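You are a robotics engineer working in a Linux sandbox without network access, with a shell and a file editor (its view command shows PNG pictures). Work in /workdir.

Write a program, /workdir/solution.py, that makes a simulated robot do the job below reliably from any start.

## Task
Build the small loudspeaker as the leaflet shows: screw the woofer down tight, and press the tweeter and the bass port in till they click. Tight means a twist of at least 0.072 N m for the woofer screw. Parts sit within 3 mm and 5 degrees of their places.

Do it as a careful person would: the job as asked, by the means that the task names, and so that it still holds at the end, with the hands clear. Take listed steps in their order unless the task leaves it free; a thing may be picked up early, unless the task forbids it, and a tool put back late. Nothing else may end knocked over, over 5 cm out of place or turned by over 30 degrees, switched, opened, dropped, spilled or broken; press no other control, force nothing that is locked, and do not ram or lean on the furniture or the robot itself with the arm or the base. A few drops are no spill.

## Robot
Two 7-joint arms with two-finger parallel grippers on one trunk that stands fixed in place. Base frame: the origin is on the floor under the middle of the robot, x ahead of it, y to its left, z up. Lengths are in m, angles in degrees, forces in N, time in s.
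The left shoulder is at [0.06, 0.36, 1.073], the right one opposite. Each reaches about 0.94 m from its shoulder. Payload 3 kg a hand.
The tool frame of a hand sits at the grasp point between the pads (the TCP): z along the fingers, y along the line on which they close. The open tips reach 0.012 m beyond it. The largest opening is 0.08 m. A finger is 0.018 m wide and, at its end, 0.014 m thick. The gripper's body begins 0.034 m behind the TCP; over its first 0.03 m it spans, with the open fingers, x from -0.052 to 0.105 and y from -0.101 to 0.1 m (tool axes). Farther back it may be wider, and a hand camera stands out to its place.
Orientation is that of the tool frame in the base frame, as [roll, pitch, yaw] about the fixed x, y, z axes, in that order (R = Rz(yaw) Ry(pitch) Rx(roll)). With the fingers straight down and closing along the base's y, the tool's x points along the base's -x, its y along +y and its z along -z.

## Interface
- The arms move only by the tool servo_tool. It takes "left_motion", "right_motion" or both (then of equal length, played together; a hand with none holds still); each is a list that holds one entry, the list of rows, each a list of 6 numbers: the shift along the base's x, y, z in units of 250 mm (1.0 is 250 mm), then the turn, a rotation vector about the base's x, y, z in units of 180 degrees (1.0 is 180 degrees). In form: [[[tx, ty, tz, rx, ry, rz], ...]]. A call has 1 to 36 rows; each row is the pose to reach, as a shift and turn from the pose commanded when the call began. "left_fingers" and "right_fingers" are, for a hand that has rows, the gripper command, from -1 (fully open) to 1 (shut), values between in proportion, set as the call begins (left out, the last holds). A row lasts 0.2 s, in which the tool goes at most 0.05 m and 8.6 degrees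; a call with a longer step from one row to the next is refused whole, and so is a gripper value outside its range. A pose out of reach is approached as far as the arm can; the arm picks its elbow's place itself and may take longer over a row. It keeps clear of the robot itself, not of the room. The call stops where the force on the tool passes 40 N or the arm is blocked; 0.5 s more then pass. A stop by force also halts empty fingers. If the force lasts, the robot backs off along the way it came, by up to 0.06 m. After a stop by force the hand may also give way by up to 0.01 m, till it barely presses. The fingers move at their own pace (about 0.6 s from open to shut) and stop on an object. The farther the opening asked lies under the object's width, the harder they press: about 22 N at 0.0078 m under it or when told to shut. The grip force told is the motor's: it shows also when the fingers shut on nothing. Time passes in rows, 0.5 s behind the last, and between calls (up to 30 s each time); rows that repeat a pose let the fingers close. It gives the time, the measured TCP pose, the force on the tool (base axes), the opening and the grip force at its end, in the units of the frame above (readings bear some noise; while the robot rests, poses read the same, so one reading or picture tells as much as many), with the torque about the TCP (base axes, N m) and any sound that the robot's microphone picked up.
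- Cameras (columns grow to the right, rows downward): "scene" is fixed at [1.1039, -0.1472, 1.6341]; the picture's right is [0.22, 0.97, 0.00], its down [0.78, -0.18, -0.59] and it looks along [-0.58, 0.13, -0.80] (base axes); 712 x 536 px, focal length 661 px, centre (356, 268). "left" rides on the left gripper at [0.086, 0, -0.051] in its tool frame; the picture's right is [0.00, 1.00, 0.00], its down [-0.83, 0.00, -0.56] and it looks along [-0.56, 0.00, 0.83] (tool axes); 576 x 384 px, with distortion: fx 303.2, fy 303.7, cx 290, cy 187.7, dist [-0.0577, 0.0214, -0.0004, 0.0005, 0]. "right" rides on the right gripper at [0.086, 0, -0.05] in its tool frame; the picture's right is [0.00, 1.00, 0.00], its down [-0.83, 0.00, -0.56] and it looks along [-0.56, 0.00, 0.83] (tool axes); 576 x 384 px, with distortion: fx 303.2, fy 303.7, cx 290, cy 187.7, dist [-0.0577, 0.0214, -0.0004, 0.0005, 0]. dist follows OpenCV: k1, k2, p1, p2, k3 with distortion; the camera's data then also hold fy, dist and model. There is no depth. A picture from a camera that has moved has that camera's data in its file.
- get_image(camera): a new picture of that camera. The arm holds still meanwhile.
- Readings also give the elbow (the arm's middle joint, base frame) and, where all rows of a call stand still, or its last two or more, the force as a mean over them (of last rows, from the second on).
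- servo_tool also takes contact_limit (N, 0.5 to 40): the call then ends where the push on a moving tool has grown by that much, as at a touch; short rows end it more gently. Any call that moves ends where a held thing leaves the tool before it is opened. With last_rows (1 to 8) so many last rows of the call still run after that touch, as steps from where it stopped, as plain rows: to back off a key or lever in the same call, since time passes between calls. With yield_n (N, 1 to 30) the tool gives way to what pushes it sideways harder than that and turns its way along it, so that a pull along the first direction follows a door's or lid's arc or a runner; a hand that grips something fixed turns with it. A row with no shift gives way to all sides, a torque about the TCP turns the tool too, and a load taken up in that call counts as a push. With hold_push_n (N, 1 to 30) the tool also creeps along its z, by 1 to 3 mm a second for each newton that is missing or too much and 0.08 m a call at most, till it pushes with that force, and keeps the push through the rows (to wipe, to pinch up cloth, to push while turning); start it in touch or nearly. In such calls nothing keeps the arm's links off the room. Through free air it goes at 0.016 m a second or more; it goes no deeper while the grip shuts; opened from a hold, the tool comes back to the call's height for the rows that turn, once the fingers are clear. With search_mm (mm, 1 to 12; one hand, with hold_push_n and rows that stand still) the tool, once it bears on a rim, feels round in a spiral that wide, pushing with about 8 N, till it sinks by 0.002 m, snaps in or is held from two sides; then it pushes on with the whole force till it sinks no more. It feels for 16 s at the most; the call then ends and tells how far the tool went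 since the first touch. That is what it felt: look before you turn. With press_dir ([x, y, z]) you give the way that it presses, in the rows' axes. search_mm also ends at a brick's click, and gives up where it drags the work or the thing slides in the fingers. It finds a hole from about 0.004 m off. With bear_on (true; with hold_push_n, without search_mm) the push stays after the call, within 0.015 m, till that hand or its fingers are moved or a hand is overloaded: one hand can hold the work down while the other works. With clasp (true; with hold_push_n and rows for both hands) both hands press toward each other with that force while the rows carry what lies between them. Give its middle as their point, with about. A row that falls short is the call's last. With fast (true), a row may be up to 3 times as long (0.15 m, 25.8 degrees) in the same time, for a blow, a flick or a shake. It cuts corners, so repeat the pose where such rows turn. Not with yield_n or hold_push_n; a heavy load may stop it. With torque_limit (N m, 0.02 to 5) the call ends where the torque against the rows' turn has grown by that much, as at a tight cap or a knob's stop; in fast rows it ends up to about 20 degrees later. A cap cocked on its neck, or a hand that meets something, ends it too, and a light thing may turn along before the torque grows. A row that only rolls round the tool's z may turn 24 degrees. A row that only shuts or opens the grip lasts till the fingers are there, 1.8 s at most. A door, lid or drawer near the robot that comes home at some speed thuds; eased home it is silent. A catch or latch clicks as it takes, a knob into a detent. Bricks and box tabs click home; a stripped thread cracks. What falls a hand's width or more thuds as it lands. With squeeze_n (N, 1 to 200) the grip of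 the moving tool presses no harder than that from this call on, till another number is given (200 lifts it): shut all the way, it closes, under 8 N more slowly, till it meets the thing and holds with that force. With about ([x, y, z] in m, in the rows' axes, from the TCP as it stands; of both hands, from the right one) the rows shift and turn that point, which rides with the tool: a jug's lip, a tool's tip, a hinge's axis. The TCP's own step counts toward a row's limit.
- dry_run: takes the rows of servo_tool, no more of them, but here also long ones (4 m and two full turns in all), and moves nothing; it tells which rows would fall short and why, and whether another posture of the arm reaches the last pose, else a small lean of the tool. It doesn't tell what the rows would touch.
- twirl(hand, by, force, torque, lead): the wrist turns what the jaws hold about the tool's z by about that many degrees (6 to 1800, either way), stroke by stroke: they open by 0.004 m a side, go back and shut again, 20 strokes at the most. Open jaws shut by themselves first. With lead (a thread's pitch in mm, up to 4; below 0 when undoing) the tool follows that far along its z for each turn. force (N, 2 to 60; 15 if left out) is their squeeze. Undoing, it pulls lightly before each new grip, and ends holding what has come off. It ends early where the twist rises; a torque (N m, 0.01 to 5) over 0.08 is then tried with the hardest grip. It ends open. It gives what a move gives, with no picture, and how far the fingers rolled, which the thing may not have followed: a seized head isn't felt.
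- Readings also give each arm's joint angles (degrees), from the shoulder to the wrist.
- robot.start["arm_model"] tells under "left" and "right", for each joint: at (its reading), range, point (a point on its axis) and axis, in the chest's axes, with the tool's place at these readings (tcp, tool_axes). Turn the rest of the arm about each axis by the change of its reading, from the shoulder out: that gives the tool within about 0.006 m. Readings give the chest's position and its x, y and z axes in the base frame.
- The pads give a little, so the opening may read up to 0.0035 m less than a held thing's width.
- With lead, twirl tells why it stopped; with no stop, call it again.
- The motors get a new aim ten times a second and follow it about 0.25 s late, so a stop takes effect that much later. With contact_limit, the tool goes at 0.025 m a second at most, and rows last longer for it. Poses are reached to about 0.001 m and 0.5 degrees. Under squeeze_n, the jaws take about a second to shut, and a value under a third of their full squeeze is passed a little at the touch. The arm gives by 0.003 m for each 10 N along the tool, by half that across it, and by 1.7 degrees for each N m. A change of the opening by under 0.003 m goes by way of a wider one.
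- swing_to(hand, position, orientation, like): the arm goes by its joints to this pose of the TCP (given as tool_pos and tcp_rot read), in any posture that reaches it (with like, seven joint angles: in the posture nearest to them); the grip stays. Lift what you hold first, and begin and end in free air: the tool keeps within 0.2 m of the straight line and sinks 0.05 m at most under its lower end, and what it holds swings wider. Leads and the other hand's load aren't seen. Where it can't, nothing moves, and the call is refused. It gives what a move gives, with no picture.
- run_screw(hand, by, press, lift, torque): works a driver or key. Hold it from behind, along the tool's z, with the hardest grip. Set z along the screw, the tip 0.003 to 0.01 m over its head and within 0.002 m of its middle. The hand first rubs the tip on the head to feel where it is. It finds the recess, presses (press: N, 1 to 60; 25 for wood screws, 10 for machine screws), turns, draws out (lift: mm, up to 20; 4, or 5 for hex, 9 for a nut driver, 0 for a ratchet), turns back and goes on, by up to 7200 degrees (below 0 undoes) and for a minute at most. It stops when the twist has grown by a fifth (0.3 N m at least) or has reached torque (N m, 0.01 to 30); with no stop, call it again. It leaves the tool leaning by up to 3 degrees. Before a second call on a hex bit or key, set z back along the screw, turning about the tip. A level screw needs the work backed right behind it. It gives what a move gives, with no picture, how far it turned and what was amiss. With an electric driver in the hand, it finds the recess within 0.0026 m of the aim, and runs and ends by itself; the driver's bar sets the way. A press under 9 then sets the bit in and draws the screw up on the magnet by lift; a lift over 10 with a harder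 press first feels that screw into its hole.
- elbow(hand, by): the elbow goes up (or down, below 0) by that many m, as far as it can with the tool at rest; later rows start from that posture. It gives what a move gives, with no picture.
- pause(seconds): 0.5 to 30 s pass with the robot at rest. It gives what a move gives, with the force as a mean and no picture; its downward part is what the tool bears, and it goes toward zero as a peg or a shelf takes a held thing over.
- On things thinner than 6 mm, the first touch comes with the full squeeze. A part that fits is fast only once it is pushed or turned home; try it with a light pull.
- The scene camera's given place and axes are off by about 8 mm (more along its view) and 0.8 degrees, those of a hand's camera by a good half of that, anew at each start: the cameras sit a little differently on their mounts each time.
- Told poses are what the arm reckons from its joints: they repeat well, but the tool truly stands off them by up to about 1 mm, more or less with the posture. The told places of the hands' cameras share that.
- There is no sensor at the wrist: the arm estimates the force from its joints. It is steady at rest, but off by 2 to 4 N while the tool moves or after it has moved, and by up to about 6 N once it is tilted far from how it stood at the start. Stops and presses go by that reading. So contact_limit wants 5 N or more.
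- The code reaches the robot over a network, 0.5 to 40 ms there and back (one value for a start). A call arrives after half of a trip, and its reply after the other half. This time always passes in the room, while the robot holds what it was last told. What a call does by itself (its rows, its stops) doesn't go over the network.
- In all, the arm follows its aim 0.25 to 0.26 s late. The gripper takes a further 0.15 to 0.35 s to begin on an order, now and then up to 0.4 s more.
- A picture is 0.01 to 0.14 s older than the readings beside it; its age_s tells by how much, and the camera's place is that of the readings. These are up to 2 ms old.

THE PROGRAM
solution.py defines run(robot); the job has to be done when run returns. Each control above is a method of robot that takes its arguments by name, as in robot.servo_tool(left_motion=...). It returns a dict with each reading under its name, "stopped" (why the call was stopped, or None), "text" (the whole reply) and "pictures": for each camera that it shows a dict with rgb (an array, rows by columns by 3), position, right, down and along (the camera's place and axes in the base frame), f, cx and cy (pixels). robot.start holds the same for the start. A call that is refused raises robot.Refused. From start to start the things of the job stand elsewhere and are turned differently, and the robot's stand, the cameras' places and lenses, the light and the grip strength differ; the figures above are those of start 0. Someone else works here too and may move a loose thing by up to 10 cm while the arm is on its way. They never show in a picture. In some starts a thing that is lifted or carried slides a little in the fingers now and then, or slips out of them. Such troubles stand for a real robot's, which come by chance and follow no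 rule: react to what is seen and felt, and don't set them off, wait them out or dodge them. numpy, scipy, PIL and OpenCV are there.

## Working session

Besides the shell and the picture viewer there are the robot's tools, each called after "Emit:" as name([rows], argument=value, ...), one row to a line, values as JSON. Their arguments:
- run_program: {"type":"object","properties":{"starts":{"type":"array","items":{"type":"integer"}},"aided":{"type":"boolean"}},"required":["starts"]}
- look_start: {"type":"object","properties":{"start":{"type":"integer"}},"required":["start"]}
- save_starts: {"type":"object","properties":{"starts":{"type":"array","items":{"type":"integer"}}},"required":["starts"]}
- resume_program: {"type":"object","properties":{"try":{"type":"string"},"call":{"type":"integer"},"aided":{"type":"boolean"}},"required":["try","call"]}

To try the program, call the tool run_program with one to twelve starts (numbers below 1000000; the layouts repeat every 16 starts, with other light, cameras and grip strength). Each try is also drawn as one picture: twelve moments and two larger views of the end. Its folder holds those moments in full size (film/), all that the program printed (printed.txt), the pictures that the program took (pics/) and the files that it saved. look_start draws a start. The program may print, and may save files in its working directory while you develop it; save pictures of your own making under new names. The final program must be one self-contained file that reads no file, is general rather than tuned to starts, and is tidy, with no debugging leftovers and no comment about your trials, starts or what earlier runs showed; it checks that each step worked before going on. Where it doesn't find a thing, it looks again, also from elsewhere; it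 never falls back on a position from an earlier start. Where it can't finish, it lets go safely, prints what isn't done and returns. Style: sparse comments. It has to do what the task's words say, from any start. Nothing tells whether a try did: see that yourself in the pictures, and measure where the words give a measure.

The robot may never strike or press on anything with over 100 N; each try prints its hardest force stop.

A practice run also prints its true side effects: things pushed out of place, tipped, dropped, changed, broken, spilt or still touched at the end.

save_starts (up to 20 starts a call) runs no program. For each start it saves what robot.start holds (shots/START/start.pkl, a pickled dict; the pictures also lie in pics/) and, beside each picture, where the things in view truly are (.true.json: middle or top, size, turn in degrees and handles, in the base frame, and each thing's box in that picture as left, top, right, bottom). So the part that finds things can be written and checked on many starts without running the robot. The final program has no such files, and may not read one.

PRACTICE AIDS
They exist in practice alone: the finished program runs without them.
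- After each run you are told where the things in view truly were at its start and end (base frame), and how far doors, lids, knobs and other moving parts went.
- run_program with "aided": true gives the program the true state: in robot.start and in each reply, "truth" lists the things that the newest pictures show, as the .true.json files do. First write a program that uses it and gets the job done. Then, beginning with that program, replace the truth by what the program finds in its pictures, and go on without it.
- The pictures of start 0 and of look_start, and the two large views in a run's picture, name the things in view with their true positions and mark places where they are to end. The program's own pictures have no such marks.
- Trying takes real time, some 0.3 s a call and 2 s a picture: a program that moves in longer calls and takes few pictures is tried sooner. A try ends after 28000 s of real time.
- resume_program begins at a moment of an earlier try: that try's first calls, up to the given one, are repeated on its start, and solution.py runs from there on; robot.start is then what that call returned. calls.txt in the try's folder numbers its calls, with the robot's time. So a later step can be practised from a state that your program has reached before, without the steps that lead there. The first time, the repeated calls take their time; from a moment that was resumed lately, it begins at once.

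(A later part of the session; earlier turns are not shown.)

```bash
cd /workdir && cat src/e_job.py
```

```text
# ---------------------------------------------------------------- the job

SCREW_HOLES = grid((-31, 31), (-31, 31)) * MM
SEATS = {'woofer': (0, 0, 66), 'tweeter': (0, 67.5, 87), 'port': (0, -67.5, 40)}
FLANGE = 0.103
PARKED = {'left': [0.50, 0.31, 1.29, 0, 0, 0], 'right': [0.48, -0.38, 1.20, 0, 0, 0]}


class Job:
    def __init__(self, robot):
        self.robot = robot
        self.readings = dict(robot.start)
        self.arms = self.right, self.left = [Arm(robot, side, self.readings) for side in ('right', 'left')]
        self.things = []
        self.filled = set()
        self.tight = set()
        self.fitted = set()
        self.homes = {}
        self.floor = None

    def one(self, kind):
        found = [thing for thing in self.things if thing.kind == kind]
        if not found:
            raise Trouble('the %s is not in sight' % kind)
        return found[0]

    def riders(self):
        """The parts that sit in the cabinet."""
        cabinet = self.one('cabinet')
        seats = [(kind, np.array(SEATS[kind]) * MM) for kind in self.fitted]
        seats += [('screw', np.r_[SCREW_HOLES[i], FLANGE - (0.016 if i in self.tight else 0.011)]) for i in self.filled]
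        return [Thing(kind, cabinet.world(seat), cabinet.R) for kind, seat in seats]

    def obstacles(self, *without):
        things = [thing for thing in self.things if thing not in without and thing.kind != 'table']
        return things + (self.riders() if self.one('cabinet') not in without else [])

    def travel(self, arm, goal, opening=None):
        for other in self.arms:
            if other is not arm:
                self.park(other)
        self.go(arm, goal, opening)

    def go(self, arm, goal, opening=None):
        balls = arm.balls() if opening is None else np.vstack([arm.balls(), hand_balls(opening)])
        things = self.obstacles() + [self.one('table')]
        try:
            corners = route(arm, arm.unwound(goal), balls, things)
        except Trouble:
            arm.move(np.r_[arm.pose[:2], max(arm.pose[2], 1.2), arm.pose[3:]])
            arm.straighten()
            corners = route(arm, arm.unwound(goal), balls, things)
        if corners[0][2] > arm.pose[2] + MM:
            arm.move(corners[0], step=0.02)
        arm.move(*corners[1:], step=0.025 if arm.held else 0.04, opening=opening)

    def park(self, arm):
        if length(arm.pose[:3] - PARKED[arm.side][:3]) > 0.02:
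            self.go(arm, np.array(PARKED[arm.side], float))
            arm.straighten()

    # -------------------------------------------------------- looking round

    def overview(self):
        for arm in self.arms:
            arm.move(np.r_[arm.pose[:2], max(arm.pose[2], 1.08), arm.pose[3:]])
        self.left.move(np.array(PARKED['left'], float))
        self.right.move(viewing([0.46, -0.02, 1.22], 0, 20))
        self.eyes.find_cabinet(self.right)

    def survey(self):
        for arm in self.arms:
            middle = self.one('cabinet').p * [1, 1, 0]
            for x, y, yaw, pitch in ((-0.14, 0.11, 15, 15), (0.02, 0.17, 90, 20), (0.14, 0.13, 150, 35),
                                     (0.20, 0.02, 180, 42)):
                eye = middle + [x, y * arm.sign, 1.14]
                arm.move(viewing(eye, -arm.sign * yaw, pitch))
                self.eyes.add_view(arm)
            if arm is self.right:
                arm.move(np.array(PARKED['right'], float))
        self.eyes.map_things()
        self.floor = cv2.convexHull(np.vstack([thing.outline()[:, :2] for thing in self.things
                                               if thing.kind not in ('table', 'wall')]).astype(np.float32))

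    def calibrate(self):
        top = self.one('cabinet').world([0, 0, 0.1])
        for arm in self.arms[::-1]:
            for yaw, pitch in ((170, 25), (90, -5), (0, 25), (-40, 0)):
                turns = grid(range(-30, 31, 10), range(-10, 11, 5))
                poses = np.array([viewing_point(top, 0.17, -arm.sign * yaw + a, pitch + b) for a, b in turns])
                for _, pose in choose([arm], poses, length(turns / 20), arm.balls() + [0, 0, 0, 0.012],
                                      self.obstacles(), self.one('table')):
                    self.travel(arm, pose)
                    self.eyes.add_view(arm)
        self.eyes.calibrate()

    # -------------------------------------------------------- handling

    def ways_to_take(self, thing, things=None, count=1):
        grip = GRIPS[thing.kind]
        things = self.obstacles(thing) if things is None else [other for other in things if other is not thing]
        return choose(self.arms, *grasps(thing), hand_balls(grip.opening * MM), things,
                      self.one('table'), thing.world(np.array(grip.point) * MM), count)

    def take(self, thing, way=None):
        grip = GRIPS[thing.kind]
        for _ in range(4):
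            ways, way = [way] if way else self.ways_to_take(thing), None
            if not ways:
                raise Trouble('no way to take the %s' % thing.kind)
            arm, pose = ways[0]
            self.travel(arm, shifted(pose, HOVER), grip.opening * MM)
            before = replace(thing)
            self.eyes.locate(arm, thing)
            point = np.array(grip.point) * MM
            shift = thing.world(point) - before.world(point)
            if length(shift) < 4 * MM:
                break
        else:
            raise Trouble('the %s is not where it was seen' % thing.kind)
        pose = shifted(pose, shift)
        if not all(arm.feel(pose[:3] + UP * above - arm.pose[:3], 4 * MM, 9) for above in (6 * MM, 0)):
            raise Trouble('something is in the way at the %s' % thing.kind)
        arm.fingers(0)
        if not -4.5 * MM < arm.opening - grip.width * MM < 2 * MM:
            arm.fingers(grip.opening * MM)
            raise Trouble('the fingers missed the %s' % thing.kind)
        arm.held = thing.within(arm.pose[:3], axes(arm.pose))
        arm.held.p[1] -= arm.held.world(point)[1]
        if thing.kind != 'cabinet':
            self.things.remove(thing)
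        arm.picture()
        return arm

    def release(self, arm):
        thing, arm.held = arm.load, None
        arm.fingers(min(0.08, arm.opening + 0.011))
        arm.rise(0.03, 0.01)
        return thing

    def way_to_place(self, arm, spot, yaws, lifts=(0,)):
        """The best pose to let go in, and how far above the spot the thing then is."""
        balls = hand_balls(min(0.08, arm.opening + 0.011))
        for lift in lifts:
            poses = placings(arm.held, arm.pose, spot + UP * lift, yaws)
            ways = choose([arm], poses, np.zeros(len(poses)), balls - [0, 0, 0, 2.5 * MM], self.obstacles(),
                          replace(self.one('table'), p=self.one('table').p - UP * 2.5 * MM))
            if ways:
                return placings(arm.held, ways[0][1], spot, [arm.held.carried(np.zeros(3), axes(ways[0][1])).yaw])[0], lift
        raise Trouble('no way to place the %s' % arm.held.kind)

    def aim(self, arm, spot, yaw, hover):
        """Looks at the held thing and its place from close by; gives the pose that stands it there."""
        for _ in range(3):
            self.eyes.locate_held(arm)
            pose = arm.unwound(placings(arm.held, arm.pose, spot(), [yaw()])[0])
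            if length(pose[:2] - arm.pose[:2]) < 3 * MM and abs(pose[2] + hover - arm.pose[2]) < 6 * MM:
                return pose
            self.go(arm, shifted(pose, UP * hover))
        raise Trouble('could not line up the %s' % arm.held.kind)

    def insert(self, arm, rim, depth):
        """Lowers the foot of a held thing that deep into the hole whose mouth is at rim."""
        R = turn(arm.pose[3])
        for x, y in ((0, 0), (1.3, 0), (-1.3, 0), (0, 1.3), (0, -1.3), (2.6, 0), (-2.6, 0), (1.5, 1.5), (-1.5, -1.5),
                     (1.5, -1.5), (-1.5, 1.5)):
            arm.sink(rim + R @ [x * MM, y * MM, 0] + UP * 2 * MM)
            if x or y:
                print('   insert', arm.held.kind, x, y, ((arm.load.p - rim) * 1000).round(1))
            if arm.feel(UP * (rim[2] - min(depth, 6 * MM) - arm.load.p[2])):
                if depth > 7 * MM:
                    arm.feel(UP * (rim[2] - depth - arm.load.p[2]), 3 * MM)
                return
            arm.rise(0.012)
        raise Trouble('the %s did not go in' % arm.held.kind)

    def fit(self, kind):
        arm = self.take(self.one(kind))
        cabinet = self.one('cabinet')
        seat = np.array(SEATS[kind]) * MM
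        rim = 0.1 - seat[2]
        steps = range(0, 360, 90 if kind == 'woofer' else 15)
        pose, lift = self.way_to_place(arm, cabinet.world(seat), np.add(steps, cabinet.yaw), np.arange(0, 0.02, 2 * MM))
        offset = arm.held.carried(pose[:3], axes(pose)).yaw - cabinet.yaw
        self.travel(arm, shifted(pose, UP * (rim + 0.015)))
        self.aim(arm, lambda: cabinet.world(seat), lambda: cabinet.yaw + offset, rim + 0.015)
        self.insert(arm, cabinet.world(seat + UP * rim), rim - lift + (MM if lift == 0 else 0))
        self.release(arm)
        self.fitted.add(kind)
        return arm

    def press_home(self, arm, kind):
        cabinet = self.one('cabinet')
        top = cabinet.world(np.array(SEATS[kind]) * MM + UP * SOLIDS[kind][-1].surface()[:, 2].max())
        pose = np.r_[top + UP * 0.012, arm.unwound([0, 0, 0, cabinet.yaw - 90 * arm.sign, 0, 0])[3:]]
        self.travel(arm, shifted(pose, UP * 0.02), 0.022)
        self.eyes.locate(arm, cabinet)
        arm.feel(top + UP * 0.017 - arm.pose[:3], 3 * MM)
        heard = False
        for _ in range(12):
            reply = arm.servo(np.linspace(arm.pose, shifted(arm.pose, -UP * 1.5 * MM), 4)[1:])
            heard = 'snap' in reply['text']
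            if heard or reply['stopped'] or arm.read('wrist_force')[2] > 28:
                break
        arm.rise(0.03)
        arm.picture()
        if not heard:
            raise Trouble('the %s did not click' % kind)

    def set_screw(self, screw):
        arm = self.take(screw)
        cabinet = self.one('cabinet')
        hole = min(set(range(4)) - self.filled, key=lambda i: length(cabinet.world([*SCREW_HOLES[i], 0]) - screw.p))
        seat = np.r_[SCREW_HOLES[hole], FLANGE - 0.011]
        pose, lift = self.way_to_place(arm, cabinet.world(seat), range(0, 360, 8), np.arange(2, 7) * MM)
        yaw = arm.held.carried(pose[:3], axes(pose)).yaw
        self.travel(arm, shifted(pose, UP * 0.024))
        self.aim(arm, lambda: cabinet.world(seat), lambda: yaw, 0.024)
        self.insert(arm, cabinet.world(seat + UP * 0.011), 0.011 - lift)
        self.release(arm)
        self.eyes.screw_height(arm, hole)
        self.filled.add(hole)

    def free_spot(self, thing, things, keep_free):
        """The nearest place on the table for a thing, out of the way of some balls."""
        reach = range(-450, 451, 15)
        moves = grid(reach, reach, (0, -90, 90) if thing.kind == 'block' else (0,))
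        tried = 0
        for x, y, angle in moves[np.argsort(length(moves), kind='stable')]:
            goal = Thing(thing.kind, thing.p + [x * MM, y * MM, 0], turn(angle) @ thing.R)
            if cv2.pointPolygonTest(self.floor, tuple(goal.p[:2]), True) < 0.015:
                continue
            outline = goal.outline()
            if min(cv2.pointPolygonTest(self.floor, tuple(p), True) for p in outline[::4, :2]) < -0.01 \
                    or clearance(outline, things) < 0.015 or clearance(keep_free, [goal]) < 0.015:
                continue
            tried += 1
            if self.ways_to_take(goal, things):
                return goal
            if tried > 40:
                break
        return None

    def room_plans(self, target):
        """Ways to get at a thing, best first: where the cabinet goes, what else must go and what must stay free."""
        cabinet = self.one('cabinet')
        loose = [thing for thing in self.things if thing.kind in ('port', 'tweeter', 'block')
                 and thing is not target and self.ways_to_take(thing)]
        fixed = self.obstacles(cabinet, target, *loose)
        poses, costs = grasps(target)
        hands = posed(hand_balls(GRIPS[target.kind].opening * MM)[::4], poses)
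        usable = np.flatnonzero((clearance(hands, fixed) > SAFE + 3 * MM) & (clearance(hands, [self.one('table')]) > MM))
        usable = usable[::len(usable) // 400 + 1]
        if not len(usable):
            return []
        hands, costs = hands[usable], costs[usable]
        in_way = np.array([clearance(hands, [thing]) < SAFE + 3 * MM for thing in loose], bool).reshape(-1, len(hands))
        plans = []
        reach = range(-90, 91, 15)
        for move in grid(reach, reach, (0, -12, 12, -24, 24)) if 'tweeter' not in self.fitted else np.zeros((1, 3)):
            steps = [Thing('cabinet', cabinet.p + [x * MM, y * MM, 0], turn(angle) @ cabinet.R)
                     for x, y, angle in np.outer(np.linspace(0.2, 1, 6), move)]
            swept = np.vstack([step.outline() for step in steps])
            hit, cost = in_way, np.where(in_way.any(0), costs, np.inf)
            if move.any():
                if clearance(swept, fixed + [target]) < 0.01 or min(
                        cv2.pointPolygonTest(self.floor, tuple(p), True) for p in steps[-1].outline()[::4, :2]) < -0.02:
                    continue
                hit = in_way | np.array([clearance(swept, [thing]) < 0.012 for thing in loose], bool)[:, None]
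                cost = costs + 2 + length(move * [1, 1, 3]) / 40
            cost = cost + np.array([3 if thing.kind == 'block' else 1.5 for thing in loose]) @ hit
            cost[clearance(hands, steps[-1:]) < SAFE + 6 * MM] = np.inf
            for i in np.argsort(cost)[:1 if move.any() else 30:3]:
                if np.isfinite(cost[i]):
                    plans.append((cost[i], steps[-1] if move.any() else cabinet,
                                  [thing for thing, gone in zip(loose, hit[:, i]) if gone], np.vstack([hands[i], swept])))
        return sorted(plans, key=lambda plan: plan[0])

    def make_room(self, target):
        cabinet = self.one('cabinet')
        for _, place, movers, keep_free in self.room_plans(target)[:40]:
            things, moves = self.obstacles(cabinet, *movers) + [place], []
            for thing in movers:
                moves.append((thing, self.free_spot(thing, things + [cabinet], keep_free)))
                if moves[-1][1] is None:
                    break
                things.append(moves[-1][1])
            else:
                if place is not cabinet:
                    moves.append((cabinet, place))
                if moves and self.ways_to_take(target, things) and (place is cabinet or self.way_to_drag(place)):
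                    for thing, goal in moves:
                        print('moving', thing.kind, (goal.p - thing.p).round(3), round(goal.yaw - thing.yaw))
                        self.homes.setdefault(thing.kind, replace(thing))
                        self.shift(thing, goal)
                    return
        raise Trouble('no room to take the %s' % target.kind)

    def way_to_drag(self, goal):
        cabinet = self.one('cabinet')
        for arm, pose in self.ways_to_take(cabinet, count=20):
            end = arm.unwound(placings(cabinet.within(pose[:3], axes(pose)), pose, goal.p, [goal.yaw])[0])
            way = between(pose, end)
            if abs(end[3] - pose[3]) < 90 and np.isfinite(arm.strain(way, self.obstacles(cabinet))).all() \
                    and clearance(posed(hand_balls(0.03), way), self.obstacles(cabinet)).min() > 2 * SAFE:
                return arm, pose
        return None

    def shift(self, thing, goal):
        arm = self.take(thing, self.way_to_drag(goal) if thing.kind == 'cabinet' else None)
        pose = arm.unwound(placings(arm.held, arm.pose, goal.p, [goal.yaw])[0])
        if thing.kind == 'cabinet':
            arm.move(pose, step=4 * MM)
            thing.p, thing.R = goal.p, goal.R
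            arm.held = None
            arm.fingers(GRIPS['cabinet'].opening * MM)
            arm.rise(0.04, 0.01)
        else:
            turns = (0, 180) if thing.kind == 'block' else range(0, 360, 15)
            pose, _ = self.way_to_place(arm, goal.p, np.add(turns, goal.yaw))
            self.travel(arm, shifted(pose, UP * 0.015))
            arm.feel(-UP * 0.0155, 2 * MM)
            thing = self.release(arm)
            self.things.append(thing)
        self.eyes.locate(arm, thing)

    def put_back(self):
        for kind in ('cabinet', 'block'):
            if kind in self.homes:
                thing, home = self.one(kind), self.homes[kind]
                if length(thing.p - home.p) > 0.03 or abs((thing.yaw - home.yaw + 90) % 180 - 90) > 15:
                    print('back', kind)
                    self.shift(thing, home)

    def set_screws(self):
        while len(self.filled) < 4:
            screws = [thing for thing in self.things if thing.kind == 'screw']
            if not screws:
                raise Trouble('a screw is not in sight')
            free = [(effort(ways[0][1][None])[0], i) for i, ways in enumerate(map(self.ways_to_take, screws)) if ways]
            if free:
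                self.set_screw(screws[min(free)[1]])
            else:
                for screw in screws:
                    try:
                        self.make_room(screw)
                        break
                    except Trouble:
                        if screw is screws[-1]:
                            raise

    def drive(self, arm, hole):
        cabinet = self.one('cabinet')
        recess = np.r_[SCREW_HOLES[hole], FLANGE + 0.009]
        pose, _ = self.way_to_place(arm, cabinet.world(recess), range(0, 360, 15))
        yaw = arm.held.carried(pose[:3], axes(pose)).yaw
        self.travel(arm, shifted(pose, UP * 0.014))
        self.aim(arm, lambda: cabinet.world(recess), lambda: yaw, 0.014)
        arm.sink(cabinet.world(recess) + UP * 2 * MM)
        arm.feel(-UP * 8 * MM, limit=6)
        top, stops, loaded, log = arm.pose[2], [], False, []
        for _ in range(12):
            feed = np.outer(np.arange(1, 31), -UP) * (0.09 if loaded else 0.11) * MM
            loaded = not arm.servo([shifted(arm.pose, by) for by in feed], contact_limit=10 if loaded else 16)['stopped']
            log.append((round((top - arm.pose[2]) * 1000, 1), int(not loaded), float(arm.read('ft_torque')[2]), *self.eyes.screw_yaw(hole)))
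            if not loaded and top - arm.pose[2] > 3.2 * MM:
                stops.append(arm.pose[2])
                if len(stops) > 1 and stops[-2] - stops[-1] < 0.7 * MM:
                    break
        print('   drive', hole, round((cabinet.world(recess)[2] - arm.load.p[2]) * 1000, 1), str(log).replace('np.float64', '').replace(' ', ''))
        arm.rise(0.028)
        self.tight.add(hole)

    def drive_screws(self):
        driver = self.one('driver')
        home = driver.within(self.one('stand').p, self.one('stand').R)
        arm = self.take(driver)
        arm.rise(0.08)
        for hole in (0, 3, 1, 2):
            self.drive(arm, hole)
        stand = self.one('stand')
        pose, _ = self.way_to_place(arm, stand.world(home.p), [stand.yaw + home.yaw])
        self.travel(arm, shifted(pose, UP * 0.08))
        self.aim(arm, lambda: stand.world(home.p), lambda: stand.yaw + home.yaw, 0.08)
        self.insert(arm, stand.world(home.p) + UP * 0.064, 0.064)
        self.things.append(self.release(arm))

    def build(self):
        self.overview()
        self.survey()
        self.calibrate()
        self.fit('woofer')
        self.set_screws()
        self.put_back()
        self.drive_screws()
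        for kind in ('tweeter', 'port'):
            self.press_home(self.fit(kind), kind)
        for arm in self.arms:
            self.park(arm)


def run(robot):
    Job(robot).build()
```

```bash
cd /workdir && cat src/d1_looks.py src/d2_fitting.py
```

```text
# ---------------------------------------------------------------- what things look like

# Brightness and warmth (red less blue); metal may show as anything.
PAINTS = {'grey': (0.55, 0.05), 'black': (0.1, 0.0), 'hole': (0.1, 0.0), 'beige': (1.0, 0.15), 'yellow': (0.55, 0.75),
          'wood': (0.62, 0.5), 'walnut': (0.32, 0.25), 'red': (0.3, 0.5), 'metal': (0.6, 0.0), 'finger': (0.0, 0.0)}
COLOURS = np.array(list(PAINTS.values()))
GREY, METAL, FINGER = (list(PAINTS).index(name) for name in ('grey', 'metal', 'finger'))


def lathe(paint, *profile, at=(0, 0)):
    """The bands of a turned shape, from (radius, height) pairs in mm."""
    return [(paint, (*at, r0, z0, r1, z1 + 0.01 * (z0 == z1))) for (r0, z0), (r1, z1) in zip(profile, profile[1:])]


def bores(wall, floor, across, low, high, places):
    """Holes through a brick; one without a floor is open below."""
    return [face for at in places for face in lathe(wall, (across / 2, high), (across / 2, low), at=at)
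            + (lathe(floor, (across / 2, low), (0, low), at=at) if floor else [])]


def brick(paint, *size, at=(0, 0)):
    return [(paint, box(*size, at))]


class Look:
    """A thing's painted faces and the edges that they may show."""

    def __init__(self, spacing, *groups):
        faces = sorted(sum(groups, []), key=lambda face: isinstance(face[1], Solid))
        self.paints = np.array([list(PAINTS).index(paint) for paint, _ in faces])
        self.bands = np.array([shape for _, shape in faces if not isinstance(shape, Solid)]).reshape(-1, 6) * MM
        bricks = [shape for _, shape in faces if isinstance(shape, Solid)]
        self.middles = np.array([shape.middle for shape in bricks]).reshape(-1, 3)
        self.halves = np.array([shape.half for shape in bricks]).reshape(-1, 3)
        self.holes = self.bands[(self.bands[:, 2] == self.bands[:, 4]) & (self.bands[:, 3] > self.bands[:, 5]), :3]
        self.spacing = spacing * MM
        edges = []
        for x, y, r, z in np.unique(np.vstack([self.bands[:, :4], self.bands[:, [0, 1, 4, 5]]]), axis=0):
            if r:
                angles = np.linspace(0, 2 * np.pi, max(12, int(2 * np.pi * r / self.spacing)), endpoint=False)
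                c, s = np.cos(angles), np.sin(angles)
                edges.append(np.c_[x + r * c, y + r * s, z + 0 * c, -s, c, 0 * c])
        for middle, half in zip(self.middles, self.halves):
            edges += [self.line(middle + a * half, middle + b * half)
                      for a, b in itertools.combinations(CORNERS, 2) if a @ b == 1]
        edges = np.vstack(edges)
        self.edges = edges[np.sort(np.unique(edges[:, :3].round(4), axis=0, return_index=True)[1])]
        low, high = self.edges[:, :3].min(0), self.edges[:, :3].max(0)
        self.centre, self.radius = (low + high) / 2, length(high - low) / 2

    def line(self, a, b):
        count = int(length(b - a) / self.spacing) + 1
        points = a + np.outer(np.arange(count) + 0.5, b - a) / count
        return np.c_[points, np.tile((b - a) / length(b - a), (count, 1))]

    def contours(self, eye):
        """Points and directions of the edges, with the limbs of the round faces as seen from eye."""
        edges = [self.edges]
        for x, y, r0, z0, r1, z1 in self.bands[np.abs(self.bands[:, 5] - self.bands[:, 3]) > 1.5 * MM]:
            share = (r0 + (r1 - r0) * (eye[2] - z0) / (z1 - z0)) / np.hypot(eye[0] - x, eye[1] - y)
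            for side in (-1, 1) if abs(share) < 1 else ():
                angle = np.arctan2(eye[1] - y, eye[0] - x) + side * np.arccos(share)
                edges.append(self.line(*(np.array([x + r * np.cos(angle), y + r * np.sin(angle), z])
                                         for r, z in ((r0, z0), (r1, z1)))))
        return np.hsplit(np.vstack(edges), 2)

    def cast(self, eye, rays):
        """How far along each ray the first face lies, and which one it is."""
        x, y, r0, z0, r1, z1 = self.bands.T
        dx, dy, dz = rays.T[..., None]
        slope = (r1 - r0) / (z1 - z0)
        r = r0 + slope * (eye[2] - z0)
        a = dx ** 2 + dy ** 2 - (slope * dz) ** 2
        b = (eye[0] - x) * dx + (eye[1] - y) * dy - r * slope * dz
        with np.errstate(all='ignore'):
            root = np.sqrt(b * b - a * ((eye[0] - x) ** 2 + (eye[1] - y) ** 2 - r * r))
            both = np.array([root - b, -root - b]) / a
            z = eye[2] + both * dz
            bands = np.where((both > 0) & ((z - z0) * (z - z1) <= 0), both, np.inf).min(0)
            middle, half = (self.middles - eye) / rays[:, None], np.abs(self.halves / rays[:, None])
            enter, leave = (middle - half).max(2), (middle + half).min(2)
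        solid = (enter < leave) & (enter > 0)
        for x, y, r in self.holes:
            solid &= np.hypot(eye[0] + enter * dx - x, eye[1] + enter * dy - y) > r
        depths = np.c_[bands, np.where(solid, enter, np.inf)]
        return depths.min(1), depths.argmin(1)


SQUARE = grid((-1, 1), (-1, 1))
LOOKS = {
    'cabinet': Look(3, brick('walnut', 110, 200, 0, 88), brick('grey', 110, 200, 88, 99.99),
                    brick('beige', 110, 200, 99.99, 100), bores('grey', 'hole', 52.2, 88, 100, [(0, 0)]),
                    bores('grey', 'hole', 30.3, 88, 100, [(0, 67.5)]), bores('grey', 'hole', 26.3, 88, 100, [(0, -67.5)]),
                    bores('hole', 'hole', 5, 88, 100, SQUARE * 31)),
    'woofer': Look(2.5, lathe('grey', (0, 0), (22, 0), (22, 16)), lathe('black', (22, 16), (25, 34)),
                   brick('black', 74, 74, 34, 37), bores('black', None, 6, 34, 37, SQUARE * 31),
                   lathe('black', (29, 37), (29, 45), (26.5, 46.5), (22.5, 44)), lathe('yellow', (22.5, 44), (8, 37.8)),
                   lathe('black', (8, 37.8), (6.5, 40.2), (3.5, 42), (0, 42.7))),
    'tweeter': Look(2, lathe('grey', (0, 0), (14.8, 0), (14.8, 13)),
                    lathe('black', (14.8, 13), (21, 13), (21, 23.7), (19.5, 24.5), (10, 18)),
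                    lathe('grey', (10, 18), (7.6, 21.3), (4, 23.2), (0, 24))),
    'port': Look(2, lathe('black', (0, 0), (12.6, 0), (12.6, 59.7), (17.9, 59.7), (17.9, 64.5), (0, 64.5))),
    'screw': Look(0.8, lathe('metal', (0, 0), (2.4, 0), (2.4, 16), (4.25, 16), (4.25, 19.1), (3.6, 20), (2.6, 20), (0, 18))),
    'driver': Look(3, lathe('metal', (0, 0), (3, 8), (3, 70)), lathe('black', (3, 70), (11, 74), (11, 86)),
                   brick('yellow', 42, 32, 86, 220), brick('yellow', 32, 42, 86, 220),
                   *[lathe('yellow', (0, 86), (5, 86), (5, 220), (0, 220), at=at) for at in SQUARE * 16],
                   brick('black', 42.6, 28, 94, 165), brick('red', 10, 10, 97, 107, at=(0, -26))),
    'stand': Look(3, brick('wood', 105, 70, 0, 70), bores('hole', 'hole', 8, 60, 70, [(0, 0)])),
    'block': Look(3, brick('wood', 144, 36, 0, 24), bores('hole', 'hole', 5, 14, 24, grid((-54, -18, 18, 54), (0,)))),
    'hand driver': Look(3, lathe('yellow', (0, 0), (9, 1), (14, 8), (15, 18)),
                        lathe('black', (15, 18), (16, 45), (11, 82)), lathe('yellow', (11, 82), (12, 98), (3, 106)),
                        lathe('metal', (3, 106), (3, 195), (0, 204))),
    'rack': Look(4, brick('wood', 118, 222, 0, 26)),
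    'leaflet': Look(6, brick('beige', 426, 308, -2, 0, at=(0, 154))),
    'finger': Look(9, brick('finger', 20, 16, -10, 13, at=(0, 7.5)), brick('finger', 23, 26, -45, -6, at=(0, 18))),
}


# ---------------------------------------------------------------- fitting models to pictures

REACH = np.arange(-12, 13)


class View:
    """A picture of a hand's camera; mount is the shared estimate of how that camera sits off its told place."""

    def __init__(self, picture, mount, fingers):
        self.mount, self.fingers = mount, fingers
        self.told = np.array(picture['position'], float)
        self.told_axes = Rotation.from_matrix(np.array([picture[key] for key in ('right', 'down', 'along')]).T)
        self.focal = np.array([picture['f'], picture.get('fy', picture['f'])])
        self.centre = np.array([picture['cx'], picture['cy']])
        self.lens = picture.get('dist', np.zeros(5))
        self.rgb = cv2.GaussianBlur(picture['rgb'].astype(np.float32), (0, 0), 0.7)
        self.grey = self.rgb.mean(2)
        self.size = np.array(self.grey.shape[::-1])
        self.level = cv2.GaussianBlur(self.grey, (0, 0), 4) + 10
        self.slopes = np.dstack([cv2.Scharr(channel, -1, *way) / 32 for way in ((1, 0), (0, 1))
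                                 for channel in (self.grey, self.rgb[..., 0] - self.rgb[..., 2])])
        self.settle()

    def settle(self):
        self.eye = self.told + self.told_axes.apply(self.mount[:3])
        self.axes = (self.told_axes * Rotation.from_rotvec(self.mount[3:])).as_matrix()

    def pixels(self, points):
        x, y, z = np.moveaxis((points - self.eye) @ self.axes, -1, 0)
        x, y = x / z.clip(MM), y / z.clip(MM)
        r = np.minimum(x * x + y * y, 4)
        k1, k2, p1, p2, k3 = self.lens
        scale = 1 + r * (k1 + r * (k2 + r * k3)) + 2 * p1 * y + 2 * p2 * x
        return np.stack([x * scale + p2 * r, y * scale + p1 * r], -1) * self.focal + self.centre

    def shows(self, pixels, margin=3):
        return ((pixels > margin) & (pixels < self.size - 1 - margin)).all(-1)

    def cast(self, things, rays):
        """Depth, paint and a number for the face that each ray meets first."""
        depths, paints, faces = np.full(len(rays), np.inf), np.full(len(rays), GREY), np.full(len(rays), -1)
        for number, thing in enumerate(things + self.fingers):
            look = LOOKS[thing.kind]
            to = thing.world(look.centre) - self.eye
            near = np.flatnonzero(to @ to - (rays @ to) ** 2 < look.radius ** 2)
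            if len(near):
                depth, face = look.cast((self.eye - thing.p) @ thing.R, rays[near] @ thing.R)
                first = depth < depths[near]
                near, face = near[first], face[first]
                depths[near], paints[near], faces[near] = depth[first], look.paints[face], face + 100 * number
        return depths, paints, faces


def sample(image, pixels):
    return cv2.remap(image, pixels.astype(np.float32), None, cv2.INTER_LINEAR)


class Edges:
    """The edges that a thing should show in a view, among other things."""

    def __init__(self, view, thing, others, every=1):
        points, ways = LOOKS[thing.kind].contours((view.eye - thing.p) @ thing.R)
        points, ways = thing.world(points[::every]), ways[::every] @ thing.R.T
        keep = view.shows(view.pixels(points))
        points, ways = points[keep], ways[keep]
        far = length(points - view.eye)
        rays = (points - view.eye) / far[:, None]
        aside = np.cross(ways, rays)
        aside /= length(aside)[:, None]
        depths, paints, faces = (part.reshape(2, -1) for part in view.cast(
            [thing, *others], np.vstack([rays - 4e-4 * aside, rays + 4e-4 * aside])))
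        metal = (paints == METAL).any(0)
        contrast = (COLOURS[paints[1]] - COLOURS[paints[0]]) * [1, 1.5]
        keep = (np.where(metal, faces[0] != faces[1], length(contrast) > 0.2) & (paints != FINGER).all(0)
                & (np.abs(depths.min(0) - far) < 4 * MM))
        self.view, self.points, self.metal = view, points[keep], metal[keep]
        self.contrast = contrast[keep] / length(contrast[keep])[:, None].clip(1e-9)
        self.at = view.pixels(self.points)
        self.rates = (view.pixels(self.points[:, None] + 1e-5 * np.eye(3)) - self.at[:, None]) / 1e-5
        across = np.einsum('nk,nkj->nj', ways[keep], self.rates)[:, ::-1] * [1, -1]
        sign = np.sign(np.einsum('nk,nkj,nj->n', aside[keep], self.rates, across))
        self.across = across * (sign / length(across))[:, None]

    def __len__(self):
        return len(self.points)

    def answers(self, pixels):
        """How clearly the picture shows each edge at some pixels (edges, pixels, 2)."""
        slopes = sample(self.view.slopes, pixels) / sample(self.view.level, self.at[:, None]).clip(10)[..., None]
        u, v = self.across.T[..., None, None].astype(np.float32)
        across, along = slopes[..., :2] * u + slopes[..., 2:] * v, slopes[..., :2] * v - slopes[..., 2:] * u
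        contrast = np.where(self.metal[:, None], [1, 0], self.contrast)[:, None]
        across, along = (across * contrast).sum(2), (along * contrast).sum(2)
        return np.where(self.metal[:, None], np.abs(across), across) - 0.7 * np.abs(along)

    def peaks(self):
        """Where (px) and how clearly the picture has edges like these nearby."""
        answers = self.answers(self.at[:, None] + REACH[:, None] * self.across[:, None])
        before, at, after = answers[:, :-2], answers[:, 1:-1], answers[:, 2:]
        peak = (at > before) & (at >= after)
        return REACH[1:-1] + peak * 0.5 * (after - before) / (2 * at - before - after).clip(1e-9), peak * clearness(at)

    def pulls(self, p, R):
        """Pixels that the edges move for a shift along and a turn about the axes of a frame."""
        pull = np.einsum('nkj,nj->nk', self.rates, self.across)
        return np.c_[pull @ R, np.cross(self.points - p, pull) @ R]


def clearness(answers):
    square = answers.clip(0) ** 2
    return square / (square + 0.04 ** 2)


def settle(pulls, offsets, strengths, spread, start, widths):
    """The change that best lays edges on their peaks, given its expected spread round start; and each edge's match."""
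    change = np.zeros(len(spread))
    scaled = pulls * spread
    for width in widths:
        shares = strengths * np.exp(-0.5 * ((offsets - (pulls @ change)[:, None]) / width) ** 2)
        shares /= shares.sum(1, keepdims=True) + 0.1
        weights = 0.2 / max(width, 1) ** 2
        change = start + spread * np.linalg.solve(
            scaled.T @ (scaled * shares.sum(1)[:, None]) * weights + np.eye(len(spread)),
            scaled.T @ (shares * (offsets - (pulls @ start)[:, None])).sum(1) * weights)
    return change, (strengths * np.exp(-0.5 * (offsets - (pulls @ change)[:, None]) ** 2)).max(1)


def nudged(thing, change, p, R):
    spin = Rotation.from_rotvec(R @ change[3:]).as_matrix()
    return Thing(thing.kind, p + R @ change[:3] + spin @ (thing.p - p), spin @ thing.R)


def spread_of(*mm_and_degrees):
    return np.array(mm_and_degrees) * np.repeat([MM, np.pi / 180], 3)


def refine(thing, views, others, spread, frame=None, width=3):
    """The pose near a thing's that fits the views best, the share of its edges that show, and their number."""
    p, R = frame or (thing.world(LOOKS[thing.kind].centre), np.eye(3))
    total = np.zeros(6)
    for widths in (np.geomspace(width, 1.2, 8), np.geomspace(1.5, 0.8, 4)):
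        edges = [each for each in (Edges(view, nudged(thing, total, p, R), others) for view in views) if len(each)]
        if not edges:
            return thing, 0.0, 0
        offsets, strengths = np.concatenate([each.peaks() for each in edges], 1)
        change, match = settle(np.vstack([each.pulls(p + R @ total[:3], R) for each in edges]),
                               offsets, strengths, spread, -total, widths)
        total += change
    return nudged(thing, total, p, R), match.mean(), len(match)


def slide(thing, views, others, shifts, every=1):
    """The best of some shifts of a thing, and the share of its edges that show there."""
    total, count = np.zeros(len(shifts)), 10
    for view in views:
        edges = Edges(view, thing, others, every)
        if len(edges):
            total += clearness(edges.answers(edges.at[:, None] + shifts @ edges.rates)).sum(0)
            count += len(edges)
    return total.max() / count, replace(thing, p=thing.p + shifts[total.argmax()])


def calibrated(cabinet, views, others, reach):
    """Fits the cameras' mounts together with the cabinet, which it returns; views may be off by reach (mm)."""
    mounts = list({id(view.mount): view.mount for view in views}.values())
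    spread = np.concatenate([spread_of(20, 20, 0, 0, 0, 5)] + [spread_of(4, 4, 8, 0.5, 0.5, 0.5)] * len(mounts))
    start = -np.concatenate([np.zeros(6), *mounts])
    steps = np.linspace(-reach, reach, 9)
    rows, misses = [np.eye(len(spread))], [np.zeros(len(spread))]
    for view in views:
        seen = slide(cabinet, [view], others, grid(steps, steps, steps[::2]) * MM, 3)[1]
        seen, share, _ = refine(seen, [view], others, spread_of(5, 5, 5, 0.5, 0.5, 2))
        if share > 0.45:
            edges = Edges(view, seen, others)
            miss = ((edges.at - view.pixels(cabinet.world((edges.points - seen.p) @ seen.R))) * edges.across).sum(1)
            pulls = np.hstack([edges.pulls(cabinet.p, np.eye(3))]
                              + [-edges.pulls(view.eye, view.axes) * (view.mount is mount) for mount in mounts])
            rows.append(0.15 * pulls * spread)
            misses.append(0.15 * (miss - pulls @ start))
    change = start + spread * np.linalg.lstsq(np.vstack(rows), np.concatenate(misses), rcond=None)[0]
    for mount, step in zip(mounts, change[6:].reshape(-1, 6)):
        mount += step
    for view in views:
        view.settle()
    return nudged(cabinet, change[:6], cabinet.p, np.eye(3))
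```

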